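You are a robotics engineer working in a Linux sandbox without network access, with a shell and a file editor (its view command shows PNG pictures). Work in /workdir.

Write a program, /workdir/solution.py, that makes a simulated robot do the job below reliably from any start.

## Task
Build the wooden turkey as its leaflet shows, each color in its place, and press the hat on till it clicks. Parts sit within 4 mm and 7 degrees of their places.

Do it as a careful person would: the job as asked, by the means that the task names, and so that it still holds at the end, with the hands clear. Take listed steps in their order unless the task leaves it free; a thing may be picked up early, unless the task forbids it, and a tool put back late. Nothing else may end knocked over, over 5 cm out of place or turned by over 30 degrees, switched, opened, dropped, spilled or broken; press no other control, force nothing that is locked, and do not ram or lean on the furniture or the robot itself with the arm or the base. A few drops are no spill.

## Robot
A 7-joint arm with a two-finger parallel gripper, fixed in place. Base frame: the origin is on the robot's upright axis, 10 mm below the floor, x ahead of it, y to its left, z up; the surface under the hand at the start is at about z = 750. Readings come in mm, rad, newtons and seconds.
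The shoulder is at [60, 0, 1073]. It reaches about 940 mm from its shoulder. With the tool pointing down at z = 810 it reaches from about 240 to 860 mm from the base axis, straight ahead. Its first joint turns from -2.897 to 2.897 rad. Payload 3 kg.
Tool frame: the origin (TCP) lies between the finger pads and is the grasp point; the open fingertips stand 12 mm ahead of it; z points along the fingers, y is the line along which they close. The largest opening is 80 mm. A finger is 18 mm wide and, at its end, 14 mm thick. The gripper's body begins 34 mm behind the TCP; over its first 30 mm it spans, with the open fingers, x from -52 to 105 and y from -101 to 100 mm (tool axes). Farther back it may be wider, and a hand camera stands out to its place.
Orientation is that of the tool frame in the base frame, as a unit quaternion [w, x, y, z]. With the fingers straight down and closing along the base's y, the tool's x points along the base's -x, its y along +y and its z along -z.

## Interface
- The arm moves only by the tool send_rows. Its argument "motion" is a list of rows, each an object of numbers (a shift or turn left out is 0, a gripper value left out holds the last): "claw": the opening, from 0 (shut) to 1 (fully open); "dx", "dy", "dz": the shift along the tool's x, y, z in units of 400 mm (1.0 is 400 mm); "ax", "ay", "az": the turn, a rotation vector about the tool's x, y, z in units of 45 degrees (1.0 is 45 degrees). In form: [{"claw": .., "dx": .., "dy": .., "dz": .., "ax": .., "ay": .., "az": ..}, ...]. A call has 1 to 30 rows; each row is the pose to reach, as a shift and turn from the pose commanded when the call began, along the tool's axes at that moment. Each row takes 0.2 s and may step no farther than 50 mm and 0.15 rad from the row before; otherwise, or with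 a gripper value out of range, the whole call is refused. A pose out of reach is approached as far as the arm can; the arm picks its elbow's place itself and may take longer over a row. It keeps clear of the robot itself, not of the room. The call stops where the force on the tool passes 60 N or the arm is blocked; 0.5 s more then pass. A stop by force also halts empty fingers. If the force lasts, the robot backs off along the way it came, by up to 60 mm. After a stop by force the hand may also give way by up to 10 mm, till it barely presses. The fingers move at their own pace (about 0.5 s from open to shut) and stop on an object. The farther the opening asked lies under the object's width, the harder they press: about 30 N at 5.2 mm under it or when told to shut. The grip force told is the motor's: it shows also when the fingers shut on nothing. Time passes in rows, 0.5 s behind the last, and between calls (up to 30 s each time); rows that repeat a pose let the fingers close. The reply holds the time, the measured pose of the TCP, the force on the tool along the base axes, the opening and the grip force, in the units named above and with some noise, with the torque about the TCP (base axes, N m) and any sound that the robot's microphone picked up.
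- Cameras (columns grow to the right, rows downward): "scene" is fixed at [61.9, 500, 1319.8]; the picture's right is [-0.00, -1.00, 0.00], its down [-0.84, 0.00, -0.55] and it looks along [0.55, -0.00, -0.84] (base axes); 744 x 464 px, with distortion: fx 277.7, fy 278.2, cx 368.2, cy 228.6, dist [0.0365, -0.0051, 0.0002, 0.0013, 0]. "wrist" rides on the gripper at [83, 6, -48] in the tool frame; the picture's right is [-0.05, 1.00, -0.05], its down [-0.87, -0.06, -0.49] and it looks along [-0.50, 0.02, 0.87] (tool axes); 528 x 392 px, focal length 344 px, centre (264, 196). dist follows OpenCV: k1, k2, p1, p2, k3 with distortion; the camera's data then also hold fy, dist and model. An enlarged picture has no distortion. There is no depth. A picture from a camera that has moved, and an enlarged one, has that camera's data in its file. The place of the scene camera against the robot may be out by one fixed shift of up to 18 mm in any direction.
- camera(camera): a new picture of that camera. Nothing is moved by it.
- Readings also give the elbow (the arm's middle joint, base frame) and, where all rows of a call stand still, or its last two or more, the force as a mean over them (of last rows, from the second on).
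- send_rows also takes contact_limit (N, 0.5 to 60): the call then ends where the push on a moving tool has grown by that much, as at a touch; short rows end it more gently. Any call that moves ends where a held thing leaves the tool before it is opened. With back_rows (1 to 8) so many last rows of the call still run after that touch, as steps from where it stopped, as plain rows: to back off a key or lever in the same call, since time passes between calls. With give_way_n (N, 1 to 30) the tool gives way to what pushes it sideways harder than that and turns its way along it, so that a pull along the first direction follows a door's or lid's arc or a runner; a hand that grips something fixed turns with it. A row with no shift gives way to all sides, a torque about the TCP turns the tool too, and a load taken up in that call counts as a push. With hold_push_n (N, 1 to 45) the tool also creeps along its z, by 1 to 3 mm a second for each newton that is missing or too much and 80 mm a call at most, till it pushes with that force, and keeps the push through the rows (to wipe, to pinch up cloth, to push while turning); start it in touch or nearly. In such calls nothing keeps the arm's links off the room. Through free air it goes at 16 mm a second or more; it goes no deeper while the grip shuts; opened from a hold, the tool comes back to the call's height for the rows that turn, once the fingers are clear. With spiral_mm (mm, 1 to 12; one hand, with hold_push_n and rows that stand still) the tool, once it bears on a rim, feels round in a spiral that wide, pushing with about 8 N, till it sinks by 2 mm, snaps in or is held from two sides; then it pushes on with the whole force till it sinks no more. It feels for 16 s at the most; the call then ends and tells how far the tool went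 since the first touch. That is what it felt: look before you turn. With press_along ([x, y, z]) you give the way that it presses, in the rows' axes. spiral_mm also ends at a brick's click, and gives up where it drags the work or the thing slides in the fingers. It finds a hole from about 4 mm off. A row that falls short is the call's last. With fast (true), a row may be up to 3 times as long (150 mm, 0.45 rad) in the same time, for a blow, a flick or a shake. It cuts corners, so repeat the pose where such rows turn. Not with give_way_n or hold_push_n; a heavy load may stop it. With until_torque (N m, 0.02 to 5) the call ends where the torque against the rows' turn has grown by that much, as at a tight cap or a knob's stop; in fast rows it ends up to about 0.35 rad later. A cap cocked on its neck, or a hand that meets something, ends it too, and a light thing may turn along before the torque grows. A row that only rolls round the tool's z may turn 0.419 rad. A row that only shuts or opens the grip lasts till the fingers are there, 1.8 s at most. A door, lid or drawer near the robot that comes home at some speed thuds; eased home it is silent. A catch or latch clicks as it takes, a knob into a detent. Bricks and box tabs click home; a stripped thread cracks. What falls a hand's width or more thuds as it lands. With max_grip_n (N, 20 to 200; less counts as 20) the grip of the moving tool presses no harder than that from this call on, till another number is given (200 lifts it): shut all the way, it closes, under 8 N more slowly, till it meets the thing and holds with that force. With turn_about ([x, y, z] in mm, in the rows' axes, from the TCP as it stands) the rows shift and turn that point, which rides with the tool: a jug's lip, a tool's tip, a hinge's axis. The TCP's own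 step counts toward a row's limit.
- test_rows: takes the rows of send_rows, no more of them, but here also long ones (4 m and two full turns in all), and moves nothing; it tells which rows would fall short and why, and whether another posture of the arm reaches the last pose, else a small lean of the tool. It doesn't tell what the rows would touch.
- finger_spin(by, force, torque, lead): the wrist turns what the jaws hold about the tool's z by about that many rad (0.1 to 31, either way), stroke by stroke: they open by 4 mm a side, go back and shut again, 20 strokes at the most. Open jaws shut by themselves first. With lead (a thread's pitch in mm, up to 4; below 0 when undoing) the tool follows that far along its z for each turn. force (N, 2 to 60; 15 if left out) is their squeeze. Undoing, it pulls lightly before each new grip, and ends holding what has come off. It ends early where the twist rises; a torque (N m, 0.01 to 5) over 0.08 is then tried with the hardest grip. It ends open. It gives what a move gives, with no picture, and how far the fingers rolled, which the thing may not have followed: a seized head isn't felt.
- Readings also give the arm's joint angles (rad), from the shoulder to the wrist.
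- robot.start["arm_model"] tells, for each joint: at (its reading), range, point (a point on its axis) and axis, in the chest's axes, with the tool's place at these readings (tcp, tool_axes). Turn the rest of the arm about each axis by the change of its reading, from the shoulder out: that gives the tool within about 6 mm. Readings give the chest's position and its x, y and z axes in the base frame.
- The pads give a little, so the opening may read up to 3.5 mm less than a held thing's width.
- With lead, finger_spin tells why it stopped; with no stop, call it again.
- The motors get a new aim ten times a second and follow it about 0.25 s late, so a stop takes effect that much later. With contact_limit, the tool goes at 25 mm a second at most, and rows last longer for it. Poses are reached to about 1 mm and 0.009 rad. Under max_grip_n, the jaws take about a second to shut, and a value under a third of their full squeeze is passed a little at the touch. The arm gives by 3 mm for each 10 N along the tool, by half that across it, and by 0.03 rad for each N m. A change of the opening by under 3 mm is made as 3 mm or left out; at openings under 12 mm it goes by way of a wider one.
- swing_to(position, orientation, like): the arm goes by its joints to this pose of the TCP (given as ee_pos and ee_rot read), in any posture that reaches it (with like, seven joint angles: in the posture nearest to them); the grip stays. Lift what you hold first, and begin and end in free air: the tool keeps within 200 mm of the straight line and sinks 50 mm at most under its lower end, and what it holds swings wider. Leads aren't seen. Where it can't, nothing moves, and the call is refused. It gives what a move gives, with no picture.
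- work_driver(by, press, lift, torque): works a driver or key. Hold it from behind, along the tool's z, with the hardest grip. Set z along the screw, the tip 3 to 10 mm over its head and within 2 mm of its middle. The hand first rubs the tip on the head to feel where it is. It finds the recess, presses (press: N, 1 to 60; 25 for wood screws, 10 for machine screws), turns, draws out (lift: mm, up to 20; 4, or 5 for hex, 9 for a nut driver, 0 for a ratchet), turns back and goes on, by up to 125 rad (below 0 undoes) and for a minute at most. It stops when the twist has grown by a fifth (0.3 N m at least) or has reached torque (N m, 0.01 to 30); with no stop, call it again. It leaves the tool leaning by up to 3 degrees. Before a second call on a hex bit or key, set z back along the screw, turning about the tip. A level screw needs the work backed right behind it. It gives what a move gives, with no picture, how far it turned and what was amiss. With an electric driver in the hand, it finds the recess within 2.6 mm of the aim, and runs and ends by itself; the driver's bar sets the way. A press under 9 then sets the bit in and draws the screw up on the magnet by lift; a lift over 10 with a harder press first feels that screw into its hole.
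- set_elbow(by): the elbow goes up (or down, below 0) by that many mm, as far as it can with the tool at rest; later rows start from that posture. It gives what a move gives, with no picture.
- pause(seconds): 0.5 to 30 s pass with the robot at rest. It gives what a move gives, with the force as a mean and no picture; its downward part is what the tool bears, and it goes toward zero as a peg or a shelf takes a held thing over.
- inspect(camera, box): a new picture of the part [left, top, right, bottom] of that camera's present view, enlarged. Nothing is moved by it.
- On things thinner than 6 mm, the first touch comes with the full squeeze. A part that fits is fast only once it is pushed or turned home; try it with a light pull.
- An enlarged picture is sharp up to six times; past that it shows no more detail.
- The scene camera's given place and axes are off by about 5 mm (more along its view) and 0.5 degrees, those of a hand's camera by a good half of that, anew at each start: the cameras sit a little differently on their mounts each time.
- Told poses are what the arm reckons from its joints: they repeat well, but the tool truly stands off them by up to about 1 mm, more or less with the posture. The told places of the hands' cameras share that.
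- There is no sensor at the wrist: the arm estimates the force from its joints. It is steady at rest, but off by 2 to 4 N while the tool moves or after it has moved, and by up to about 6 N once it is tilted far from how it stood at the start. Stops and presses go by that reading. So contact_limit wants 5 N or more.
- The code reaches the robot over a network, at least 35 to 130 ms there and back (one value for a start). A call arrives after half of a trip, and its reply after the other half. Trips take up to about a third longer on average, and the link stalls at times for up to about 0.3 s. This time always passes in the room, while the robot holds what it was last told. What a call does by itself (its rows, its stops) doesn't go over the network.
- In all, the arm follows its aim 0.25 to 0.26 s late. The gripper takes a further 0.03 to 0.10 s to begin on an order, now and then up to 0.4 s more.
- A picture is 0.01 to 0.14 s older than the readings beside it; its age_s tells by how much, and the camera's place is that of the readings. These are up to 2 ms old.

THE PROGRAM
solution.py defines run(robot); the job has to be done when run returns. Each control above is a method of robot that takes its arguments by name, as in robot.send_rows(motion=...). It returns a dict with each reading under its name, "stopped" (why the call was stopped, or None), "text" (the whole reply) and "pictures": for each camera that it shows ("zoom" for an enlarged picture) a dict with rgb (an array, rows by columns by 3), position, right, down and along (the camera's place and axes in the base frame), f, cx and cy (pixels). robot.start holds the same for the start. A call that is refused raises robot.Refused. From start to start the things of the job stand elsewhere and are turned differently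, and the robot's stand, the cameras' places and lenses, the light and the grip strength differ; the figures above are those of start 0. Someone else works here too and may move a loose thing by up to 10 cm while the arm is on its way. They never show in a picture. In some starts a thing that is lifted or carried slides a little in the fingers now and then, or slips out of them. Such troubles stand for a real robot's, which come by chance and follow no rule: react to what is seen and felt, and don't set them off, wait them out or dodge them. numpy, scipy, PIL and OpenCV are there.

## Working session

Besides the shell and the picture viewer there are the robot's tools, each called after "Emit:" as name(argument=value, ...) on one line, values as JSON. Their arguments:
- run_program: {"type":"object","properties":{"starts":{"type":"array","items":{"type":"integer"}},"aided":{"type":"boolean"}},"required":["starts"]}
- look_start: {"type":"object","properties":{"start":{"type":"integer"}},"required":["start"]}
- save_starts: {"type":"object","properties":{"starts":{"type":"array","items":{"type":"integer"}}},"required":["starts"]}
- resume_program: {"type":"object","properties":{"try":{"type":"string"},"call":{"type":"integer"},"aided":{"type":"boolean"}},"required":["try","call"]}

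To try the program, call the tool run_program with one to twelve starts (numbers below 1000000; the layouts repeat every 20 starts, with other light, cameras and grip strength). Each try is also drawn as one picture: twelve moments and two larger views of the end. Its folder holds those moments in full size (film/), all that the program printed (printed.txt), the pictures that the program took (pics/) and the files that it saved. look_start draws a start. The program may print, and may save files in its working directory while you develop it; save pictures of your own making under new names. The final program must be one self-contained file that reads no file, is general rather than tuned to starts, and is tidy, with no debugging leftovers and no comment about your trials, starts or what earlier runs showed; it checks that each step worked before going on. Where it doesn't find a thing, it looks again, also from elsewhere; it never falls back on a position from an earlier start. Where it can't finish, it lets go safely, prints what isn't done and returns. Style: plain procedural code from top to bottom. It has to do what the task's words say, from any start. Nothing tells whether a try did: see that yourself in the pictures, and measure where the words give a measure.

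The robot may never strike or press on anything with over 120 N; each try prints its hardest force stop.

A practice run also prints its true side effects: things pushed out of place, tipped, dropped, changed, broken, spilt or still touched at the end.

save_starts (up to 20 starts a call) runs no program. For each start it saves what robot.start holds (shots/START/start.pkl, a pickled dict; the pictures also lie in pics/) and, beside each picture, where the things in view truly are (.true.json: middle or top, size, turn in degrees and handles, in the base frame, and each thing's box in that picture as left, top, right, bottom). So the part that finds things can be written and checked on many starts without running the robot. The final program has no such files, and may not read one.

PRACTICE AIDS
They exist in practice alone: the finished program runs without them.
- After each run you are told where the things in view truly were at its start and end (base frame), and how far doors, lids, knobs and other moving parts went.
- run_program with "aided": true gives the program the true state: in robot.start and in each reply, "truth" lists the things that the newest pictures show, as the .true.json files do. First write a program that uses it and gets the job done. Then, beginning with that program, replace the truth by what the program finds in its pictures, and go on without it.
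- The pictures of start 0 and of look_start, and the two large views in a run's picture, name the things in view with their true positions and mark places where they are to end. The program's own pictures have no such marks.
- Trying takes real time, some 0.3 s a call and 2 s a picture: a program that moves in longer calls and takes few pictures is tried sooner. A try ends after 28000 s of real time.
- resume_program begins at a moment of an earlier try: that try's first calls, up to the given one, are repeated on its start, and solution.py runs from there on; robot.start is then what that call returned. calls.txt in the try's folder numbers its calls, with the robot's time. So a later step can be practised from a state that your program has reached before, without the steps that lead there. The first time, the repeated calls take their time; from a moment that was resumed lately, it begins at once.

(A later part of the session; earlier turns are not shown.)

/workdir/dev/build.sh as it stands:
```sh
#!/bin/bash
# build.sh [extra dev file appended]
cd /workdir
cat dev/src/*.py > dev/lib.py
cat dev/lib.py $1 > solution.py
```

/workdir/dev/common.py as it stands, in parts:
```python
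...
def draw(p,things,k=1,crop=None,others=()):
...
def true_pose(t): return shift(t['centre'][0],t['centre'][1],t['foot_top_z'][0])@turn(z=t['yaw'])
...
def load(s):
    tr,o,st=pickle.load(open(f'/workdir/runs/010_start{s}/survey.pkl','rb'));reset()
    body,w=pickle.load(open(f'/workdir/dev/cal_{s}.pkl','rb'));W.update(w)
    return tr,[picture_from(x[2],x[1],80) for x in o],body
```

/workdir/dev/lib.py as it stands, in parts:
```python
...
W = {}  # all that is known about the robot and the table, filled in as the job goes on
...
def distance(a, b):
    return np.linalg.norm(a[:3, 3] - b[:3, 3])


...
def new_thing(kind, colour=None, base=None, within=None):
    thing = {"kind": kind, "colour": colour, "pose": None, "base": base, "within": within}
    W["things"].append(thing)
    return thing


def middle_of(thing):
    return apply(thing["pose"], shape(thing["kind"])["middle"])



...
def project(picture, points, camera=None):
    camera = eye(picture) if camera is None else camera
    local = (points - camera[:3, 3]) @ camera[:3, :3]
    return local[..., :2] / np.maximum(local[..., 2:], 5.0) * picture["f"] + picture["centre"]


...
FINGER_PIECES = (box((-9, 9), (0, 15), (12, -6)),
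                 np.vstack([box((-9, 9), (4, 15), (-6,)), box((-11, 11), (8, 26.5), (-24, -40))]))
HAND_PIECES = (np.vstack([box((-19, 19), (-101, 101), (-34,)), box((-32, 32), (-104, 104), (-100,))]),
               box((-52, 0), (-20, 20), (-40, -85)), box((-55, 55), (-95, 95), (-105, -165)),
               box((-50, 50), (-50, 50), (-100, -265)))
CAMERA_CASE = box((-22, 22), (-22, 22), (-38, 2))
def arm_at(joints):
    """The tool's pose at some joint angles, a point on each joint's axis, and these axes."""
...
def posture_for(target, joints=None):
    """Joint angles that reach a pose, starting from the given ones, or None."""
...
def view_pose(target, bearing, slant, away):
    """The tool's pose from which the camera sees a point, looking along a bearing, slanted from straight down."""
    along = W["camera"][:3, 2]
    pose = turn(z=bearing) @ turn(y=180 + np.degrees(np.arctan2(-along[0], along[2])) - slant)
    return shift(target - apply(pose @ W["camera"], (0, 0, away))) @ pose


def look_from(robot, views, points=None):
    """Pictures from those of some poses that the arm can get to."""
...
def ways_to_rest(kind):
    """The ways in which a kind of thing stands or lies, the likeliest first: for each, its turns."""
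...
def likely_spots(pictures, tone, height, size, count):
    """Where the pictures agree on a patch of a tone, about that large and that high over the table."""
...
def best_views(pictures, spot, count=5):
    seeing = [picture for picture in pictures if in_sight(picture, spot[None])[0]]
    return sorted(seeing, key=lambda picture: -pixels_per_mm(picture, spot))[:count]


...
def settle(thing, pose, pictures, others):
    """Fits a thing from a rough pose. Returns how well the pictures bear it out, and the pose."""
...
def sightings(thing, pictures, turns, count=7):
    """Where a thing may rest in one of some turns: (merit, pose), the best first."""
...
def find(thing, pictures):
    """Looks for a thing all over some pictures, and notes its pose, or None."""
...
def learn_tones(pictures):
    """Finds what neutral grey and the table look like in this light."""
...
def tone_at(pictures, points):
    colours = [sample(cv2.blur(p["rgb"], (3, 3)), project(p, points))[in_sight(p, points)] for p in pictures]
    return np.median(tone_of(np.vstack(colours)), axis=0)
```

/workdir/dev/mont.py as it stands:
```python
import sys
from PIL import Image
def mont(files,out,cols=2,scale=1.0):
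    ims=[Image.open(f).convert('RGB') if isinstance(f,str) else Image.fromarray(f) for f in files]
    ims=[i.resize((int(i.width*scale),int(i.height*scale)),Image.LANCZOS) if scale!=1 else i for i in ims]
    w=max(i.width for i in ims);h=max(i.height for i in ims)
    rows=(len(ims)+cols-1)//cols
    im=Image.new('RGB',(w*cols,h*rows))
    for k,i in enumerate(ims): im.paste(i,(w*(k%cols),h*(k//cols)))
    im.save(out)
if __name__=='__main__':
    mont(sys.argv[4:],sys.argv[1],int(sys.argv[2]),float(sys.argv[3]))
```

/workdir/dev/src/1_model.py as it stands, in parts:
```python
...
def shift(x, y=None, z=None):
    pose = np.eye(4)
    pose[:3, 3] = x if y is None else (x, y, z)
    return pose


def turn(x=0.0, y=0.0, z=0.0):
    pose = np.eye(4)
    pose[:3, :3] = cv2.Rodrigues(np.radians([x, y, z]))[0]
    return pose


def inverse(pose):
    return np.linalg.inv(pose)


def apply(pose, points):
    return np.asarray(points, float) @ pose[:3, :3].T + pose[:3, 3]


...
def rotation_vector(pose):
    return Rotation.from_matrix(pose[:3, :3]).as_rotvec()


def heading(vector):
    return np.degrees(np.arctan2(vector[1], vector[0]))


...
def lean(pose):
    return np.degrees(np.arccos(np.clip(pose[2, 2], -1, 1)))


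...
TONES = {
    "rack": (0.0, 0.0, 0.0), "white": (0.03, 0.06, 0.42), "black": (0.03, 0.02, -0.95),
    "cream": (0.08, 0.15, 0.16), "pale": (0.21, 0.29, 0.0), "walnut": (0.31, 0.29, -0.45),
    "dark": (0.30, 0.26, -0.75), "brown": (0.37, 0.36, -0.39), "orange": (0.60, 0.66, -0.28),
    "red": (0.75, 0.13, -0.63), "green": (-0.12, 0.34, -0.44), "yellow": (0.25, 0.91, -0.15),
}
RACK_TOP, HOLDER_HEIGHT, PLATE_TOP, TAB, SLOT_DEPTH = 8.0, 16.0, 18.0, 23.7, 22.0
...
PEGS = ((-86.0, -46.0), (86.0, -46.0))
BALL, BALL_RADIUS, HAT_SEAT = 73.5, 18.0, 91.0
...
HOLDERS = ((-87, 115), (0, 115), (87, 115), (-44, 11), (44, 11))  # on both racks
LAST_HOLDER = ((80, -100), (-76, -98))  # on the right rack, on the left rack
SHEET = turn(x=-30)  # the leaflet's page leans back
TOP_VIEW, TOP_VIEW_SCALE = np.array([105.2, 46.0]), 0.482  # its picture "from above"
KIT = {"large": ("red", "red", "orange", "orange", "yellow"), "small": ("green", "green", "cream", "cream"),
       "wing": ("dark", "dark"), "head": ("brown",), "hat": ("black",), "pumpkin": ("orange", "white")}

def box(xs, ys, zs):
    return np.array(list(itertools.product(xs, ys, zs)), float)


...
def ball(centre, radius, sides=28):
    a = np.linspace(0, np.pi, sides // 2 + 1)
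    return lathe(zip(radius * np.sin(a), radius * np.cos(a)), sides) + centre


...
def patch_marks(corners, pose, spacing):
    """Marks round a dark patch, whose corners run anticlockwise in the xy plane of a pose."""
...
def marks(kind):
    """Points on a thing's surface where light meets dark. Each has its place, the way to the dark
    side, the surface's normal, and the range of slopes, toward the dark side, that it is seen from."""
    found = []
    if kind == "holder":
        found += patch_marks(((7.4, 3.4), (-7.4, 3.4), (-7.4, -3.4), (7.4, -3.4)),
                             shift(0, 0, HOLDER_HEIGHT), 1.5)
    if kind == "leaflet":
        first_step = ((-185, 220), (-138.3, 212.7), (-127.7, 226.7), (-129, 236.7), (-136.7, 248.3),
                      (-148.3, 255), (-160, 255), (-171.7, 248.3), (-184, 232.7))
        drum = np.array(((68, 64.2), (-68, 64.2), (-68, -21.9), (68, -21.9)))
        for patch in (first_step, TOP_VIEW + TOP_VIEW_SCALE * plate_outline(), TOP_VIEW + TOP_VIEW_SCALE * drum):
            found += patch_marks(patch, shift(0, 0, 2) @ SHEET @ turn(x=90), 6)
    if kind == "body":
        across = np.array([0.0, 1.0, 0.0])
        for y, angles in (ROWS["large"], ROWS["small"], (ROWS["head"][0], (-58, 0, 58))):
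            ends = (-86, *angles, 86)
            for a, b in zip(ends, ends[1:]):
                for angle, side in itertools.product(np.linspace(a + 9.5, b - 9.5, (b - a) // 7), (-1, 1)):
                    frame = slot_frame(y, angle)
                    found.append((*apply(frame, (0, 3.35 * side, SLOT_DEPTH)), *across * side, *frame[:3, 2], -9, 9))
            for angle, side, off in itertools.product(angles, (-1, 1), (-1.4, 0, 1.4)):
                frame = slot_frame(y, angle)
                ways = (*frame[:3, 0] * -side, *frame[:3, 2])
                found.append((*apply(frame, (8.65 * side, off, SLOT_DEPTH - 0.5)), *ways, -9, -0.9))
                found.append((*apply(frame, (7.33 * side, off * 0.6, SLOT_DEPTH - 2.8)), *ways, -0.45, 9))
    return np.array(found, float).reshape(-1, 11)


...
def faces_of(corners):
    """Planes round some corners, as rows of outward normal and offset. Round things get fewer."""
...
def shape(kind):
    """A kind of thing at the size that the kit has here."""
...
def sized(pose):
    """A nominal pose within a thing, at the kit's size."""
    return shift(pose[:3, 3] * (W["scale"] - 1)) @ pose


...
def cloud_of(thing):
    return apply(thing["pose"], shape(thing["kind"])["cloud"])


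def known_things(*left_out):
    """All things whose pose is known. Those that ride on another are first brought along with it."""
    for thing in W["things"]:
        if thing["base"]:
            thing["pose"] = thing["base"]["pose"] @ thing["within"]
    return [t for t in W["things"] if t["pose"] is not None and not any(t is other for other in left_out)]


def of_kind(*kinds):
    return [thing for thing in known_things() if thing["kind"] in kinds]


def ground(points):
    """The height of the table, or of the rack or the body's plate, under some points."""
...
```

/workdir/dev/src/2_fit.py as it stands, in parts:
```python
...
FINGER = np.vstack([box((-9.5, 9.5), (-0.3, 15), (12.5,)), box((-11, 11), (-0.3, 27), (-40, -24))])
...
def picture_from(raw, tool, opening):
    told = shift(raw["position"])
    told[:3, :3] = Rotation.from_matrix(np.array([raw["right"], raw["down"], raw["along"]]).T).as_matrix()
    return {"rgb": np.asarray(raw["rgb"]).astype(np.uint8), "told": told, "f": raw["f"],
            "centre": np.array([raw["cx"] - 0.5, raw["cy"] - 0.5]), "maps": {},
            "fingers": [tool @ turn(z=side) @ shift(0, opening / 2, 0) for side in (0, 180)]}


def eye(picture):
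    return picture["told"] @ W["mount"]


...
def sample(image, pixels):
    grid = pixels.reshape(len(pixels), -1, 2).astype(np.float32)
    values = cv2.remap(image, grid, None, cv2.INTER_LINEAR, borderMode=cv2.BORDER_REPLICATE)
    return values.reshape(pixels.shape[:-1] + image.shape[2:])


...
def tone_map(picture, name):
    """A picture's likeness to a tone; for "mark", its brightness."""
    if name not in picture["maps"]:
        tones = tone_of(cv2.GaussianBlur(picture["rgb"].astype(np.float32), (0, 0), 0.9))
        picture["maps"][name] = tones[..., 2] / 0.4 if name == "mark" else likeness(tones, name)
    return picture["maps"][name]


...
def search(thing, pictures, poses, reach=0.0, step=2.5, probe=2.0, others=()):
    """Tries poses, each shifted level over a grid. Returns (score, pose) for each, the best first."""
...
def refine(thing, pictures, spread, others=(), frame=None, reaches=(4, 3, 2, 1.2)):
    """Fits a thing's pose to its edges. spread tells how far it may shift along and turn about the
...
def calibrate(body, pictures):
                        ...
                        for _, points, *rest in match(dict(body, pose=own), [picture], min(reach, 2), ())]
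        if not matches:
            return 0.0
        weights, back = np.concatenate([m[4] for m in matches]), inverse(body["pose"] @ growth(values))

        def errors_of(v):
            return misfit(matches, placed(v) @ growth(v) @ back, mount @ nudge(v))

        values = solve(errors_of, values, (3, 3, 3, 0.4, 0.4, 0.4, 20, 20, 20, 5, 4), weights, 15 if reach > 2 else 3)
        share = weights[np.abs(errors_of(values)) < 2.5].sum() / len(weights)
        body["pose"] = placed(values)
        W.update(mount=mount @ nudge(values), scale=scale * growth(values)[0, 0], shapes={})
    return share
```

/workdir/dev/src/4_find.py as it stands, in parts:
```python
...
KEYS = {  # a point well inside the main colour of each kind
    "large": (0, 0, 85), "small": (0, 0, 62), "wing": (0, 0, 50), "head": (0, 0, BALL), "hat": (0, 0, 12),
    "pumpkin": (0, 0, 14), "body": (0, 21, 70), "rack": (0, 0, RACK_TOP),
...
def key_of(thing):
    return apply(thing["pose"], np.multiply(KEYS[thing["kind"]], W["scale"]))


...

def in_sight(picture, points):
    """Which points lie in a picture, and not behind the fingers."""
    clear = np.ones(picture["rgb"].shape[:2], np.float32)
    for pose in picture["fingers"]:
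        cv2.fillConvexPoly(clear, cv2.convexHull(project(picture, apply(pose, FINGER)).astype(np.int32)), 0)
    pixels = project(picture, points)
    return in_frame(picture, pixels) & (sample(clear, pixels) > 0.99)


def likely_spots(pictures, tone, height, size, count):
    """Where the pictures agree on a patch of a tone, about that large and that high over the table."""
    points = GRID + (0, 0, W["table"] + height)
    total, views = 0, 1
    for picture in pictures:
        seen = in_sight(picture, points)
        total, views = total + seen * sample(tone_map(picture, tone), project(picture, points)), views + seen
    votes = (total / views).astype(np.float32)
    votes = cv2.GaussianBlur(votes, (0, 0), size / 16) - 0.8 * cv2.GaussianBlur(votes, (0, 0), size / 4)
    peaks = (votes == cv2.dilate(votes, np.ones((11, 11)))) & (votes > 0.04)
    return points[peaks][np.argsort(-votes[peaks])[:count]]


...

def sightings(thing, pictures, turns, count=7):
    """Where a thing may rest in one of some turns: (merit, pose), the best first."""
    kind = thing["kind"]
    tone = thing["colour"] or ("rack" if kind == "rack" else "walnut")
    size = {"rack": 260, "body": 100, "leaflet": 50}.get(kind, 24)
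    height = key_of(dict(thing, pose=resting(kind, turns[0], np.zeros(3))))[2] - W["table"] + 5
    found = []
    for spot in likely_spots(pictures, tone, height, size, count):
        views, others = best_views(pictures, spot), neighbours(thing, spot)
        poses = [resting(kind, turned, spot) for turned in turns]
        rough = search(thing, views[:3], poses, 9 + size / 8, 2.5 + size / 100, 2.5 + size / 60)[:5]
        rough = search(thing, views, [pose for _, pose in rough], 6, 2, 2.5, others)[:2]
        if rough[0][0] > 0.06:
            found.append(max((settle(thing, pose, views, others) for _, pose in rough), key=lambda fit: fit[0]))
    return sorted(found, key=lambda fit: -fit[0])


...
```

```bash
cd /workdir && cat > dev/t_f2.py <<'E'
from common import *
ims=[]
for s,kind,col,name in ((20,'head','brown','head'),(22,'head','brown','head'),(26,'head','brown','head'),(25,'pumpkin','white','white'),(23,'pumpkin','white','white'),(29,'pumpkin','white','white'),(29,'hat','black','hat')):
    tr,P,body=load(s);S=P[:14]
    W.update(things=[],table=body['pose'][2,3]);W['table doubt']=.3;W['table tone']=(.16,.25,.23)
    for i in range(2): r=new_thing('rack');find(r,S)
    learn_tones(S)
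    c=np.array([x for x in tr if name in x['name']][0]['centre']);t=new_thing(kind,col)
    sp=likely_spots(S,col,22,24,40);d=np.linalg.norm(sp-c,axis=1);print(s,kind,'rank',d.argmin(),d.min().round(),len(sp),tone_at(best_views(S,c),c[None]+[[0,0,-3],[8,0,-3],[-8,0,-3]])-W['neutral'])
    f=[x for x in sightings(t,S,ways_to_rest(kind)[0],d.argmin()+1) if np.linalg.norm(middle_of(dict(t,pose=x[1]))-c)<30]
    if f: t['pose']=f[0][1];print('   ',f[0][0])
    for p in best_views(S,c,3):
        im=draw(p,[t],3);u=project(p,c)*3;ims.append(cv2.getRectSubPix(im,(230,230),(float(u[0]),float(u[1]))))
mont([ims[j*3+i] for i in range(3) for j in range(7)],'view/a.png',7)
E
python3 dev/t_f2.py
```

```text
20 head rank 0 13.0 40 [ 0.37  0.39 -0.37]
    0.2466900954545699
22 head rank 0 18.0 40 [ 0.37  0.41 -0.39]
    0.1875464976605202
26 head rank 0 13.0 40 [ 0.37  0.36 -0.26]
    0.2773702455864933
25 pumpkin rank 12 13.0 40 [0.04 0.06 0.58]
    0.676246534917455
23 pumpkin rank 0 5.0 40 [0.03 0.07 0.47]
    0.37402937728883645
29 pumpkin rank 6 9.0 40 [0.04 0.05 0.6 ]
29 hat rank 0 11.0 23 [ 0.05  0.01 -0.92]
    0.32608403149458254
```

View /workdir/view/a.png

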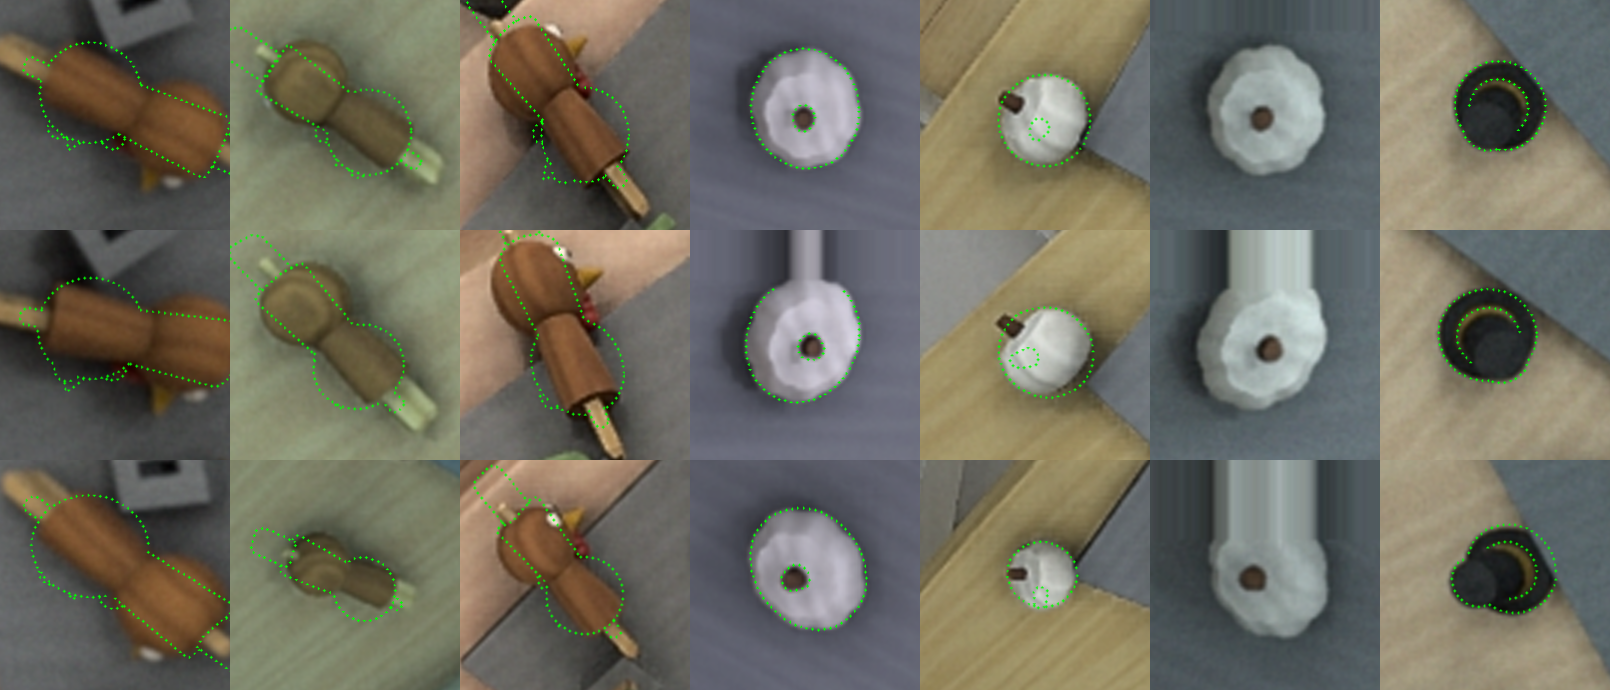

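```bash
cd /workdir && python3 - <<'E'
f='dev/src/4_find.py';s=open(f).read()
s=s.replace('"head": (0, 0, BALL), "hat"','"head": (0, 0, 60), "hat"')
s=s.replace('''def in_sight(picture, points):
    """Which points lie in a picture, and not behind the fingers."""
    clear = np.ones(picture["rgb"].shape[:2], np.float32)
    for pose in picture["fingers"]:
        cv2.fillConvexPoly(clear, cv2.convexHull(project(picture, apply(pose, FINGER)).astype(np.int32)), 0)
''','''def in_sight(picture, points, covers=()):
    """Which points lie in a picture, and clear of the fingers and of the main pieces of some things."""
    clear = np.ones(picture["rgb"].shape[:2], np.float32)
    solid = [apply(pose, FINGER) for pose in picture["fingers"]]
    for corners in solid + [apply(thing["pose"], shape(thing["kind"])["pieces"][0][1]) for thing in covers]:
        cv2.fillConvexPoly(clear, cv2.convexHull(project(picture, corners).astype(np.int32)), 0)
''')
s=s.replace("seen = in_sight(picture, points)\n","seen = in_sight(picture, points, of_kind(\"leaflet\", \"body\"))\n")
s=s.replace("turns, count=7):","turns, count=9):")
s=s.replace('''    size = {"rack": 260, "body": 100, "leaflet": 50}.get(kind, 24)
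''','''    size = {"rack": 260, "body": 100, "leaflet": 50}.get(kind, 1.3 * shape(kind)["radius"] if lean(turns[0]) else 26)
''')
s=s.replace("9 + size / 8","9 + size / 7")
s+='''
def find_clutter(pictures):
    """Takes every wide area beyond the table's near edge that is neither bare nor known as an obstacle."""
    bearings, ranges = np.meshgrid(np.radians(np.arange(-150, 150, 0.5)), np.arange(300, 1100, 6.0))
    points = np.dstack([ranges * np.cos(bearings), ranges * np.sin(bearings), np.full(ranges.shape, W["table"])])
    free = ground(points) > W["table"]
    for picture in pictures:
        free |= in_sight(picture, points) & (sample(tone_map(picture, "table"), project(picture, points)) > 0.3)
    known = cKDTree(np.vstack([cloud_of(thing)[:, :2] for thing in known_things()]))
    free |= known.query(points[..., :2], distance_upper_bound=9)[0] < 9
    free = cv2.morphologyEx(free.astype(np.uint8), cv2.MORPH_OPEN, np.ones((3, 3)))
    blocked = (free == 0) & (np.cumsum(free, axis=0) > 8)
    blocked = cv2.morphologyEx(blocked.astype(np.uint8), cv2.MORPH_OPEN, np.ones((7, 7)))
    rim = blocked > cv2.erode(blocked, np.ones((3, 3)))
    top = points[::2, ::2][blocked[::2, ::2] > 0] + (0, 0, 100)
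    W["clutter"] = np.vstack([top] + [points[rim] + (0, 0, z) for z in range(10, 101, 10)])


def ring(bearings, radius, slant, away, height=0):
    return [view_pose(apply(turn(z=a), (radius, 0, W["table"] + height)), a, slant, away) for a in bearings]


def survey(robot, offset=0):
    """Pictures of the whole work area, from a near arc and a far one."""
    middle = heading(W["body bearing"]) + offset
    return look_from(robot, ring(middle + np.arange(-48, 49, 16), 520, 26, 430)
                     + ring(middle - np.arange(-45, 46, 15), 730, 22, 420))


def find_body_and_leaflet(robot):
    pictures, first = [], heading(W["tool"][:3, 3])
    for bearings in ((-30, 0, 30), (60, 45, 15, -15, -45, -60), (-90, 90)):
        pictures += look_from(robot, ring(first + np.array(bearings), 600, 36, 480))
        learn_tones(pictures)
        if find(W["body"], pictures):
            W["body bearing"] = W["body"]["pose"][:3, 3]
            behind = np.linalg.norm(W["body bearing"][:2]) + 190
            pictures += look_from(robot, ring(heading(W["body bearing"]) + np.array((12, -12)), behind, 48, 470, 90))
            if find(W["leaflet"], pictures) and find(W["body"], pictures):
                return pictures
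    raise RuntimeError("the turkey's body and the leaflet were not both found")


def measure_body(robot):
    """Looks at the body from all round, to learn its pose, the kit's size and the camera's seat."""
    body = W["body"]
    centre, bearing = key_of(body), heading(W["body bearing"])
    views = [view_pose(centre + apply(turn(z=bearing), (0, aside, 0)), bearing + swing, slant, away)
             for swing, slant, away, aside in ((-90, 35, 280, 0), (0, 45, 300, 70), (0, 45, 300, -70), (0, 5, 340, 0),
                                               (0, 5, 200, 0), (90, 35, 260, 0), (170, 30, 260, 0))]
    pictures = look_from(robot, views, ball(centre, 68, 12))
    rough, trials = (body["pose"], W["mount"], W["scale"]), []
    for half_turn in (0, 180):
        body["pose"] = shift(centre) @ turn(z=half_turn) @ shift(-centre) @ rough[0]
        W.update(mount=rough[1], scale=rough[2], shapes={})
        trials.append((calibrate(body, pictures), body["pose"], W["mount"], W["scale"]))
    share, body["pose"], mount, scale = max(trials, key=lambda trial: trial[0])
    W.update({"mount": mount, "scale": scale, "shapes": {}, "table": body["pose"][2, 3], "table doubt": 0.3})
    if share < 0.6:
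        raise RuntimeError("what was taken for the body doesn't fit its shape")


def find_racks(pictures):
    W["things"] = [thing for thing in W["things"] if thing["kind"] not in ("rack", "holder")]
    for _ in LAST_HOLDER:
        find(new_thing("rack"), pictures)
    for rack in of_kind("rack"):
        place = rack["pose"][:3, 3]
        if rack["pose"][:2, 1] @ place[:2] < 0:
            rack["pose"] = rack["pose"] @ turn(z=180)
        on_left = np.cross(W["body bearing"], place)[2] > 0
        for x, y in (*HOLDERS, LAST_HOLDER[int(on_left)]):
            new_thing("holder", None, rack, sized(shift(x, y, RACK_TOP)))
    learn_tones(pictures)


def read_leaflet(robot):
    """The colours of the feathers and pumpkins, from left to right, as the view from above shows them."""
    spots = {"large": [((x - 2, 70.3), (x, 70.3), (x + 2, 70.3)) for x in (53.3, 78.3, 103.3, 126.7, 151.7)],
             "small": [((x - 2, 57.3), (x, 57.3), (x + 2, 57.3)) for x in (73.3, 95, 113.3, 136.7)],
             "pumpkin": [((x - 5, 23.5), (x, 18.5), (x + 5, 23.5)) for x in (63.7, 146.3)]}
    leaflet, readings = W["leaflet"], []
    for aside, slant in ((-15, 32), (15, 32), (0, 42), (-30, 25), (30, 25)):
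        panel = apply(leaflet["pose"] @ sized(PAGE), (box((-62, 62), (-40, 40), (0,)) + (*TOP_VIEW, 0)) * W["scale"])
        view = view_pose(panel.mean(0), heading(leaflet["pose"][:, 1]) + aside, slant, 340)
        for picture in look_from(robot, [view], panel):
            pose = search(leaflet, [picture], [leaflet["pose"]], 10, 1.5, 1.5)[0][1]
            pose, share = refine(dict(leaflet, pose=pose), [picture], (4, 4, 2, 0.5, 0.5, 3), frame=shift(panel.mean(0)))
            reading = {}
            for kind, places in spots.items():
                tones = [tone_at([picture], apply(pose @ sized(PAGE), np.c_[place, np.zeros(3)] * W["scale"]))
                         - W["neutral"] for place in places]
                reading[kind] = min(itertools.permutations(KIT[kind]), key=lambda order: sum(
                    np.linalg.norm((tone - TONES[name])[:2]) ** 2 for tone, name in zip(tones, order)))
            if share > 0.5:
                if reading in readings:
                    return reading
                readings.append(reading)
    raise RuntimeError("the leaflet could not be read")


def wake(robot):
    """Takes down what the robot tells of itself at the start."""
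    start = robot.start
    W.clear()
    W.update({"things": [], "shapes": {}, "scale": 0.96, "mount": np.eye(4), "table": 745.0, "table doubt": 8,
              "clutter": np.zeros((1, 3)), "held": None, "table tone": (0.16, 0.25, 0.25)})
    note(start)
    W["chest"] = shift(start["chest position"])
    W["chest"][:3, :3] = np.transpose(start["chest axes"])
    W["arm"] = {key: np.array(start["arm_model"][key], float) for key in ("at", "range", "point", "axis")}
    W["arm"].update(tool=inverse(W["chest"]) @ W["tool"], range=W["arm"]["range"] + (0.08, -0.08))
    W["arm"]["range"][3, 0] = 0.62  # the elbow stays a little bent
    W["lens"] = picture_from(start["pictures"]["wrist"], W["tool"], W["opening"])
    W["camera"] = inverse(W["tool"]) @ W["lens"]["told"]
    camera = np.vstack([apply(W["camera"], CAMERA_CASE), box((30,), (-8, 8), (-80, -100))])
    W["hand"] = [(corners, faces_of(corners)) for corners in (*HAND_PIECES, camera)]
    W["finger"] = [(corners, faces_of(corners)) for corners in FINGER_PIECES]
    W["body"], W["leaflet"] = new_thing("body"), new_thing("leaflet")
    W["pegs"] = [new_thing("peg", None, W["body"], sized(shift(x, y, PLATE_TOP))) for x, y in PEGS]
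    W["parts"] = [new_thing(kind, colour) for kind, colours in KIT.items() for colour in colours]


def take_stock(robot):
    """Finds the body, the leaflet, the racks and the parts. Returns what the leaflet asks for."""
    first_pictures = find_body_and_leaflet(robot)
    measure_body(robot)
    pictures = survey(robot)
    find_racks(pictures)
    if not find(W["leaflet"], first_pictures):
        raise RuntimeError("the leaflet was not found")
    for part in W["parts"]:
        find(part, pictures)
    find_clutter(pictures)
    return read_leaflet(robot)

'''
open(f,'w').write(s)
f='dev/src/1_model.py';s=open(f).read()
s=s.replace("TOP_VIEW, TOP_VIEW_SCALE =","PAGE = shift(0, 0, 2) @ SHEET @ turn(x=90)  # x runs across the page and y up it\nTOP_VIEW, TOP_VIEW_SCALE =")
s=s.replace("patch_marks(patch, shift(0, 0, 2) @ SHEET @ turn(x=90), 6)","patch_marks(patch, PAGE, 6)")
s=s.replace('''"wing": ("dark", "dark"), "head": ("brown",), "hat"''','''"head": ("brown",), "wing": ("dark", "dark"), "hat"''')
open(f,'w').write(s)
f='dev/src/2_fit.py';s=open(f).read()
s=s.replace("(3, 3, 3, 0.4, 0.4, 0.4, 20","(3, 3, 6, 0.4, 0.4, 0.4, 20")
open(f,'w').write(s)
E
cat > dev/stock.py <<'E'
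import pickle,time,traceback
np.set_printoptions(precision=2,suppress=True,linewidth=180)
REC=[];LOG=open('log.txt','w')
_look,_note,_find,_cal=look,note,find,calibrate
def look(robot,points=None):
    p=_look(robot,points);REC.append((dict(p,maps={},rgb=cv2.imencode('.png',p['rgb'])[1]),W['tool'],W['joints']));return p
def note(reply,target=None):
    a=_note(reply,target)
    if target is not None: print('   mv',reply['time'],target[:3,3].round(),W['tool'][:3,3]-target[:3,3],np.degrees(rotation_vector(inverse(target)@W['tool'])),W['joints'],reply['stopped'],file=LOG,flush=True)
    return a
def find(t,P):
    r=_find(t,P);print('find',t['kind'],t['colour'],round(t['merit'],2),r and (middle_of(t).round(),round(lean(t['pose']))),file=LOG,flush=True);return r
def calibrate(b,P):
    r=_cal(b,P);print('cal',r,W['scale'],W['mount'][:3,3],file=LOG);return r
def run(robot):
    wake(robot);ans=None
    try: ans=take_stock(robot);print(ans)
    except Exception: print(traceback.format_exc()[-600:])
    pickle.dump((REC,robot.start,dict(W,shapes={}),ans),open('stock.pkl','wb'))
E
dev/build.sh dev/stock.py; cat > dev/t_f3.py <<'E'
from common import *
for s in (24,29):
    tr,o,st=pickle.load(open(f'runs/010_start{s}/survey.pkl','rb'));_,o2=pickle.load(open(f'runs/011_start{s}/leaf.pkl','rb'))
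    class R: start=st
    wake(R);P=[picture_from(x[2],x[1],80) for x in [o[1],o[3],o[5],o2[3],o2[4]]];learn_tones(P)
    for t in (W['body'],W['leaflet']):
        t0=time.time();r=find(t,P);print(s,t['kind'],t['merit'],r and (t['pose'][:3,3],heading(t['pose'][:,0])),time.time()-t0)
    for x in o[:14:3]+o[14::2]:
        t0=time.time();q=posture_for(x[1]);print(q,np.array(x[3]),(arm_at(np.array(x[3]))[0]-x[1])[:3,3],round(time.time()-t0,3))
    break
E
python3 dev/t_f3.py
```

```text
Traceback (most recent call last):
  File "/workdir/dev/t_f3.py", line 5, in <module>
    wake(R);P=[picture_from(x[2],x[1],80) for x in [o[1],o[3],o[5],o2[3],o2[4]]];learn_tones(P)
                                                                                 ~~~~~~~~~~~^^^
  File "/workdir/dev/lib.py", line 878, in learn_tones
    racks = of_kind("rack")
  File "/workdir/dev/lib.py", line 261, in of_kind
    return [thing for thing in known_things() if thing["kind"] in kinds]
                               ~~~~~~~~~~~~^^
  File "/workdir/dev/lib.py", line 256, in known_things
    thing["pose"] = thing["base"]["pose"] @ thing["within"]
                    ~~~~~~~~~~~~~~~~~~~~~~^~~~~~~~~~~~~~~~~
ValueError: matmul: Input operand 0 does not have enough dimensions (has 0, gufunc core with signature (n?,k),(k,m?)->(n?,m?) requires 1)
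```

```bash
cd /workdir && python3 - <<'E'
f='dev/src/1_model.py';s=open(f).read()
s=s.replace('''            thing["pose"] = thing["base"]["pose"] @ thing["within"]''','''            thing["pose"] = None if thing["base"]["pose"] is None else thing["base"]["pose"] @ thing["within"]''')
open(f,'w').write(s)
E
dev/build.sh dev/stock.py; python3 dev/t_f3.py; wc -l dev/src/*
```

```text
24 body 0.3 False 2.083656072616577
24 leaflet 0.9001405195035302 (array([555.38, 623.68, 745.67]), np.float64(-30.44930878732405)) 0.8987901210784912
[ 0.11 -0.65  0.    2.68  0.    1.05  0.03] [ 0.1  -0.65  0.01  2.68  0.01  1.05  0.03] [ 0.14 -0.28 -0.35] 0.002
[ 0.97 -0.57  0.04  2.62  0.01  1.02  0.14] [ 0.99 -0.56  0.02  2.62 -0.01  1.02  0.14] [ 0.69 -0.57 -0.22] 0.002
[ 1.77 -0.41  0.04  2.49  0.01  0.98  0.15] [ 1.69 -0.42  0.12  2.49  0.04  0.98  0.12] [0.55 0.26 0.56] 0.002
[1.18 0.62 0.02 1.16 0.02 1.72 0.08] [ 1.19  0.62 -0.    1.16  0.03  1.72  0.08] [ 0.02 -0.29  0.28] 0.002
[0.41 0.49 0.01 1.38 0.01 1.64 0.04] [ 0.48  0.49 -0.08  1.38  0.04  1.65  0.02] [ 0.12 -0.27  0.53] 0.002
[ 1.11  0.31 -0.05  1.82 -0.07  1.03  1.8 ] [ 1.09  0.31 -0.03  1.82 -0.08  1.03  1.81] [-0.17 -0.16  0.4 ] 0.002
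[ 1.08 -0.09  0.03  2.45 -0.11  0.55  0.32] [ 1.32 -0.1  -0.21  2.45 -0.15  0.55  0.36] [-0.32 -0.21  0.4 ] 0.002
[ 0.8  -0.14  0.02  2.5   0.03  0.52 -0.07] [ 0.5  -0.14  0.33  2.5   0.11  0.53 -0.13] [-0.51  0.09 -0.22] 0.002
[0.92 0.69 0.02 1.   0.02 1.89 0.07] [ 0.94  0.69 -0.02  1.    0.04  1.89  0.06] [ 0.24 -0.1  -0.22] 0.002
[0.92 0.78 0.02 1.18 0.02 1.63 0.06] [ 0.94  0.78 -0.01  1.18  0.03  1.63  0.06] [ 0.45 -0.16 -0.01] 0.002
[ 0.81  0.28  0.03  1.92  0.08  0.94 -1.65] [ 0.63  0.29  0.22  1.92  0.01  0.94 -1.61] [-0.16  0.64  1.19] 0.002
[ 0.91  0.39  0.01  1.74 -0.01  0.99 -2.91] [ 0.85  0.39  0.09  1.74 -0.04  0.99 -2.89] [ 0.92 -0.76  0.51] 0.002
  272 dev/src/1_model.py
  286 dev/src/2_fit.py
  192 dev/src/3_arm.py
  277 dev/src/4_find.py
 1027 total
```

```bash
cd /workdir && cat > dev/t_f3.py <<'E'
from common import *
ims=[]
for s in range(20,30):
    tr,o,st=pickle.load(open(f'runs/010_start{s}/survey.pkl','rb'))
    class R: start=st
    wake(R);P=[picture_from(x[2],x[1],80) for x in [o[0],o[2],o[4]]];learn_tones(P);t=W['body'];T=true_pose(tr[0])
    sp=likely_spots(P,'walnut',72,100,9);f=sightings(t,P,ways_to_rest('body')[0])
    print(s,(sp[0]-key_of(dict(t,pose=T))),[(round(m,2),round(distance(p,T)),round(heading((inverse(T)@p)[:,0]))) for m,p in f[:3]],round(settle(t,T,P,[])[0],2),round(search(t,P,[T])[0][0],2))
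    t['pose']=f[0][1];ims.append(draw(P[1],[t],2,300))
mont(ims,'view/a.png',5)
E
python3 dev/t_f3.py | sed 's/np.float64//g;s/array//g'
```

```text
20 [9.51 6.56 0.8 ] [((0.61), 7, 0), ((0.15), 303, -17), ((0.13), 407, 116)] 0.61 0.16
21 [-18.22  -2.18  11.8 ] [((0.41), 4, 0), ((0.24), 293, 170), ((0.19), 237, -118)] 0.57 0.26
22 [-8.56 -4.62  9.8 ] [((0.49), 6, 0), ((0.16), 149, -20), ((0.11), 373, 173)] 0.19 -0.02
23 [0.85 3.5  3.8 ] [((0.67), 4, 0), ((0.19), 334, -65), ((0.18), 279, -93)] 0.67 0.09
24 [-4.46 -2.92  8.8 ] [((0.8), 3, 0), ((0.27), 338, -109), ((0.23), 529, -96)] 0.79 0.58
25 [-12.54 -13.08  12.8 ] [((0.71), 5, 0), ((0.15), 365, -23), ((0.14), 203, 144)] 0.7 0.39
26 [-10.28 -19.62  18.8 ] [((0.71), 10, -1), ((0.19), 141, -6), ((0.18), 238, -139)] 0.7 0.13
27 [-26.85  -7.69  17.8 ] [((0.55), 6, 0), ((0.27), 207, -120), ((0.17), 450, -9)] 0.73 0.12
28 [-3.9   0.68  9.8 ] [((0.57), 4, 0), ((0.17), 558, 48), ((0.16), 119, 83)] 0.57 0.03
29 [-5.78 -6.47 11.8 ] [((0.76), 9, 0), ((0.22), 414, 2), ((0.18), 594, 96)] 0.76 0.2
```

View /workdir/view/a.png

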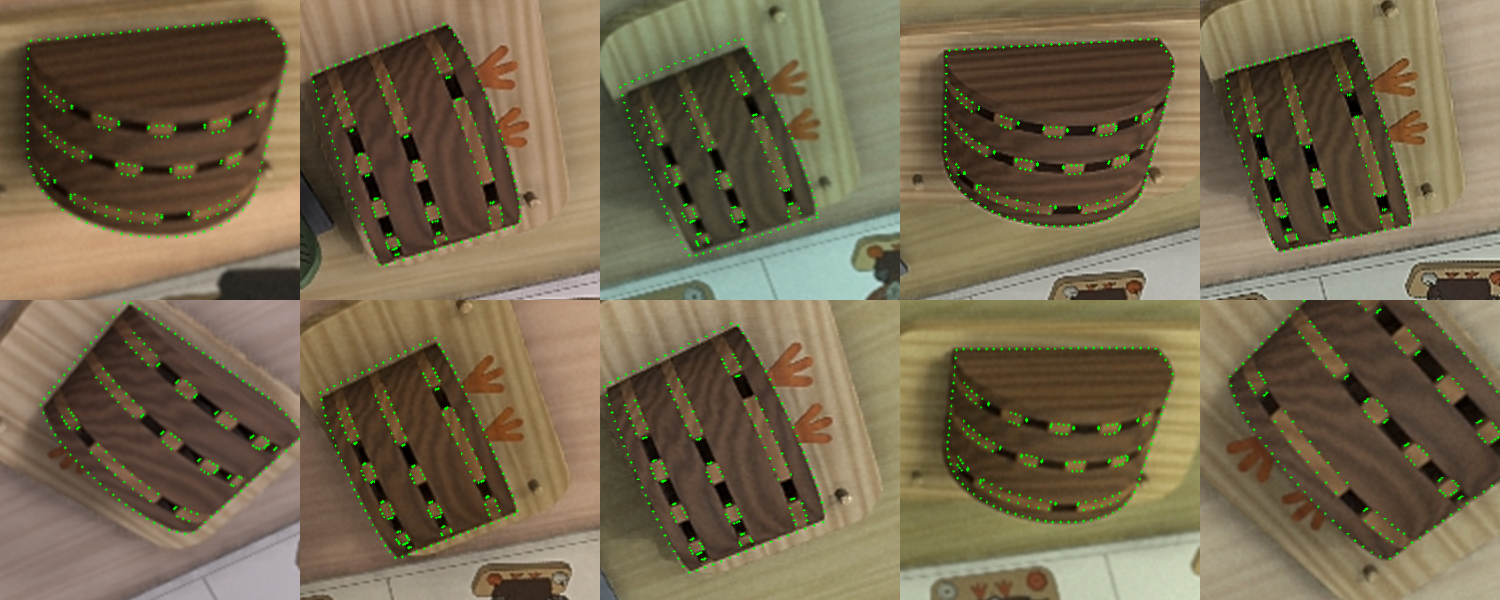

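```bash
cd /workdir && python3 - <<'E'
f='dev/src/4_find.py';s=open(f).read()
s=s.replace('''    racks = of_kind("rack")
    if racks:''','''    W["neutral"][2] = np.median(tones[:, 2]) - 0.2
    racks = of_kind("rack")
    if racks:''')
open(f,'w').write(s)
E
dev/build.sh dev/stock.py
```

```text
(no output)
```

Emit:
run_program(starts=[50,51], aided=true)

```text
start 50: the program ran to its end; ended at 18 s after 26 calls; force stops 0; side effects: none; picture: runs/012_start50/film.png
truly, at the start (base frame, mm): turkey body middle [476.0, 524.0, 797.0], turned -75.0 degrees; large orange feather middle [243.0, 606.0, 818.0], turned -38.0 degrees; large red feather middle [339.0, 660.0, 818.0], turned -38.0 degrees; large yellow feather middle [205.0, 765.0, 818.0], turned -38.0 degrees; large orange feather middle [272.0, 713.0, 818.0], turned -38.0 degrees; large red feather middle [175.0, 659.0, 818.0], turned -38.0 degrees; small green feather middle [803.0, 322.0, 799.0], turned 161.0 degrees; small green feather middle [111.0, 593.0, 799.0], turned 137.0 degrees; small cream feather middle [644.0, 307.0, 799.0], turned 154.0 degrees; small cream feather middle [707.0, 158.0, 799.0], turned 154.0 degrees; turkey wing middle [705.0, 394.0, 789.0], turned 134.0 degrees; turkey wing middle [623.0, 415.0, 789.0], turned 164.0 degrees; turkey head middle [721.0, 324.0, 769.0], turned -107.0 degrees; orange pumpkin middle [573.0, 258.0, 773.0], turned -140.0 degrees; white pumpkin middle [196.0, 502.0, 773.0], turned 164.0 degrees; turkey hat middle [745.0, 106.0, 766.0], turned -79.0 degrees
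truly, at the end (base frame, mm): turkey body middle [476.0, 524.0, 797.0], turned -75.0 degrees; large orange feather middle [243.0, 606.0, 818.0], turned -38.0 degrees; large red feather middle [339.0, 660.0, 818.0], turned -38.0 degrees; large yellow feather middle [205.0, 765.0, 818.0], turned -38.0 degrees; large orange feather middle [272.0, 713.0, 818.0], turned -38.0 degrees; large red feather middle [175.0, 659.0, 818.0], turned -38.0 degrees; small green feather middle [803.0, 322.0, 799.0], turned 161.0 degrees; small green feather middle [111.0, 593.0, 799.0], turned 137.0 degrees; small cream feather middle [644.0, 307.0, 799.0], turned 154.0 degrees; small cream feather middle [707.0, 158.0, 799.0], turned 154.0 degrees; turkey wing middle [705.0, 394.0, 789.0], turned 134.0 degrees; turkey wing middle [623.0, 415.0, 789.0], turned 164.0 degrees; turkey head middle [721.0, 324.0, 769.0], turned -107.0 degrees; orange pumpkin middle [573.0, 258.0, 773.0], turned -140.0 degrees; white pumpkin middle [196.0, 502.0, 773.0], turned 164.0 degrees; turkey hat middle [745.0, 106.0, 766.0], turned -79.0 degrees
bot);print(ans)
             ~~~~~~~~~~^^^^^^^
  File "solution.py", line 1018, in take_stock
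    first_pictures = find_body_and_leaflet(robot)
  File "solution.py", line 925, in find_body_and_leaflet
    pictures += look_from(robot, ring(first + np.array(bearings), 600, 36, 480))
                ~~~~~~~~~^^^^^^^^^^^^^^^^^^^^^^^^^^^^^^^^^^^^^^^^^^^^^^^^^^^^^^^
  File "solution.py", line 747, in look_from
    travel(robot, pose)
    ~~~~~~^^^^^^^^^^^^^
  File "solution.py", line 716, in travel
    raise RuntimeError("there is no free way to a pose")
RuntimeError: there is no free way to a pose

start 51: the program ran to its end; ended at 112 s after 84 calls; force stops 0; side effects: none; picture: runs/012_start51/film.png
truly, at the start (base frame, mm): turkey body middle [389.0, 383.0, 782.0], turned -86.0 degrees; large red feather middle [323.0, 655.0, 803.0], turned -41.0 degrees; large orange feather middle [259.0, 711.0, 803.0], turned -41.0 degrees; large yellow feather middle [224.0, 605.0, 803.0], turned -41.0 degrees; large red feather middle [159.0, 662.0, 803.0], turned -41.0 degrees; large orange feather middle [194.0, 767.0, 803.0], turned -41.0 degrees; small green feather middle [747.0, 248.0, 784.0], turned 136.0 degrees; small cream feather middle [649.0, 81.0, 784.0], turned -19.0 degrees; small green feather middle [584.0, 355.0, 784.0], turned 142.0 degrees; small cream feather middle [60.0, 575.0, 784.0], turned 125.0 degrees; turkey wing middle [683.0, 316.0, 774.0], turned 146.0 degrees; turkey wing middle [590.0, 255.0, 774.0], turned -34.0 degrees; turkey head middle [712.0, 235.0, 754.0], turned 166.0 degrees; orange pumpkin middle [160.0, 479.0, 758.0], turned -10.0 degrees; white pumpkin middle [533.0, 112.0, 758.0], turned -20.0 degrees; turkey hat middle [546.0, 215.0, 753.0], turned -5.0 degrees
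truly, at the end (base frame, mm): turkey body middle [389.0, 383.0, 782.0], turned -86.0 degrees; large red feather middle [323.0, 655.0, 803.0], turned -41.0 degrees; large orange feather middle [259.0, 711.0, 803.0], turned -41.0 degrees; large yellow feather middle [224.0, 605.0, 803.0], turned -41.0 degrees; large red feather middle [159.0, 662.0, 803.0], turned -41.0 degrees; large orange feather middle [194.0, 767.0, 803.0], turned -41.0 degrees; small green feather middle [747.0, 248.0, 784.0], turned 136.0 degrees; small cream feather middle [649.0, 81.0, 784.0], turned -19.0 degrees; small green feather middle [584.0, 355.0, 784.0], turned 142.0 degrees; small cream feather middle [60.0, 575.0, 784.0], turned 125.0 degrees; turkey wing middle [683.0, 316.0, 774.0], turned 146.0 degrees; turkey wing middle [590.0, 255.0, 774.0], turned -34.0 degrees; turkey head middle [712.0, 235.0, 754.0], turned 166.0 degrees; orange pumpkin middle [160.0, 479.0, 758.0], turned -10.0 degrees; white pumpkin middle [533.0, 112.0, 758.0], turned -20.0 degrees; turkey hat middle [546.0, 215.0, 753.0], turned -5.0 degrees
{'large': ('red', 'orange', 'yellow', 'red', 'orange'), 'small': ('green', 'cream', 'green', 'cream'), 'pumpkin': ('orange', 'white')}
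```

```bash
cd /workdir && cut -c1-170 runs/012_start50/log.txt | sed 's/  */ /g'; grep -v '^   mv' runs/012_start51/log.txt | cut -c1-150| head -8; tail -n 12 runs/012_start50/calls.txt | cut -c1-220
```

```text
 mv 1.8 [ 386. 129. 1082.] [-0.3 -0.66 -0.08] [-0.34 -0.04 0.25] [ 0.36 -0.62 0.01 2.62 0.02 1.16 0.1 ] None
 mv 4.7 [ 270. 304. 1082.] [-0.24 0.51 0.12] [ 0.13 0.06 -0.18] [ 0.92 -0.55 0.04 2.57 0.03 1.15 0.16] None
 mv 7.6 [ 82. 398. 1082.] [-0.51 0.09 -0.28] [0.07 0.06 0.05] [ 1.47 -0.45 0.04 2.49 0.02 1.13 0.19] None
find body None 0.3 False
 mv 11.3 [ 82. 398. 1107.] [ 0.09 -0.71 0.12] [-0.09 0.08 0.12] [ 1.46 -0.47 0.04 2.44 0.03 1.2 0.19] None
 mv 12.2 [ 82. 398. 1132.] [-0.01 -0.61 0.12] [-0.11 -0.08 0.21] [ 1.46 -0.48 0.05 2.39 0.03 1.26 0.19] None
 mv 13.1 [ 82. 398. 1157.] [ 0.19 -0.61 0.42] [-0.11 -0.08 0.21] [ 1.45 -0.49 0.05 2.33 0.03 1.33 0.18] None
 mv 13.9 [ 82. 398. 1182.] [-0.01 -0.31 0.02] [-0.09 0.08 0.12] [ 1.45 -0.49 0.05 2.27 0.03 1.39 0.18] None
 mv 14.8 [ 82. 398. 1207.] [-0.11 -0.31 -0.18] [-0.11 -0.08 0.11] [ 1.47 -0.49 0.03 2.21 0.02 1.45 0.19] None
 mv 15.7 [ 82. 398. 1232.] [ 0.09 -0.21 0.02] [-0.09 0.08 0.12] [ 1.46 -0.48 0.04 2.13 0.02 1.52 0.19] None
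 mv 16.6 [ 82. 398. 1257.] [-0.01 -0.21 -0.18] [-0.09 0.08 0.12] [ 1.46 -0.47 0.04 2.06 0.03 1.58 0.19] None
 mv 17.5 [ 82. 398. 1282.] [-0.01 -0.51 0.12] [-0.11 -0.08 0.11] [ 1.45 -0.45 0.04 1.98 0.03 1.64 0.19] None
find body None 0.68 (array([389., 379., 792.]), 0)
find leaflet None 0.95 (array([606., 654., 870.]), 0)
find body None 0.7 (array([388., 378., 793.]), 0)
cal 0.90730196 0.9761733010520047 [ 2.16 -3.4   5.74]
cal 0.3790057 0.9752900064949729 [ 2.08 -3.39  5.61]
find rack None 0.62 (array([184., 623., 737.]), 0)
find rack None 0.56 (array([619., 221., 738.]), 0)
find leaflet None 0.87 (array([605., 660., 865.]), 0)
6 5.9 s inspect
7 7.6 s swing_to
8 8.7 s pause
9 8.8 s inspect
10 11.3 s send_rows
11 12.2 s send_rows
12 13.1 s send_rows
13 13.9 s send_rows
14 14.8 s send_rows
15 15.7 s send_rows
16 16.6 s send_rows
17 17.5 s send_rows
```

```bash
cd /workdir && cat >> dev/common.py <<'E'
import glob
def stock(s):
    f=sorted(glob.glob(f'/workdir/runs/*_start{s}/stock.pkl'))[-1];REC,st,w,ans=pickle.load(open(f,'rb'))
    W.clear();W.update(w)
    return [dict(p,rgb=cv2.imdecode(p['rgb'],1),tool=T,joints=q) for p,T,q in REC],st,ans
E
cat > dev/t_f3.py <<'E'
from common import *
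P,st,ans=stock(50);t=W['body'];T=shift(476,524,748)@turn(z=-75)
print(W['neutral'],tone_at(P,key_of(dict(t,pose=T))[None])-W['neutral'])
sp=likely_spots(P,'walnut',72,100,9);f=sightings(t,P,ways_to_rest('body')[0])
print((sp[:3]-key_of(dict(t,pose=T))),[(round(m,2),round(distance(p,T)),round(heading((inverse(T)@p)[:,0]))) for m,p in f[:3]],round(settle(t,T,P,[])[0],2),round(search(t,P,[T])[0][0],2))
t['pose']=f[0][1];mont([draw(p,[t]) for p in P]+[st['pictures']['scene']['rgb'][::2,::2]],'view/a.png',4,.8)
E
python3 dev/t_f3.py | sed 's/np.float64//g;s/array//g'
```

```text
[-0.06 -0.11  4.57] [ 0.27  0.31 -0.3 ]
[[ -35.47  -11.22    1.8 ]
 [ 172.53   44.78    1.8 ]
 [-123.47 -367.22    1.8 ]] [((0.24), 21, 16), ((0.18), 198, -72), ((0.17), 179, -69)] 0.67 0.08
```

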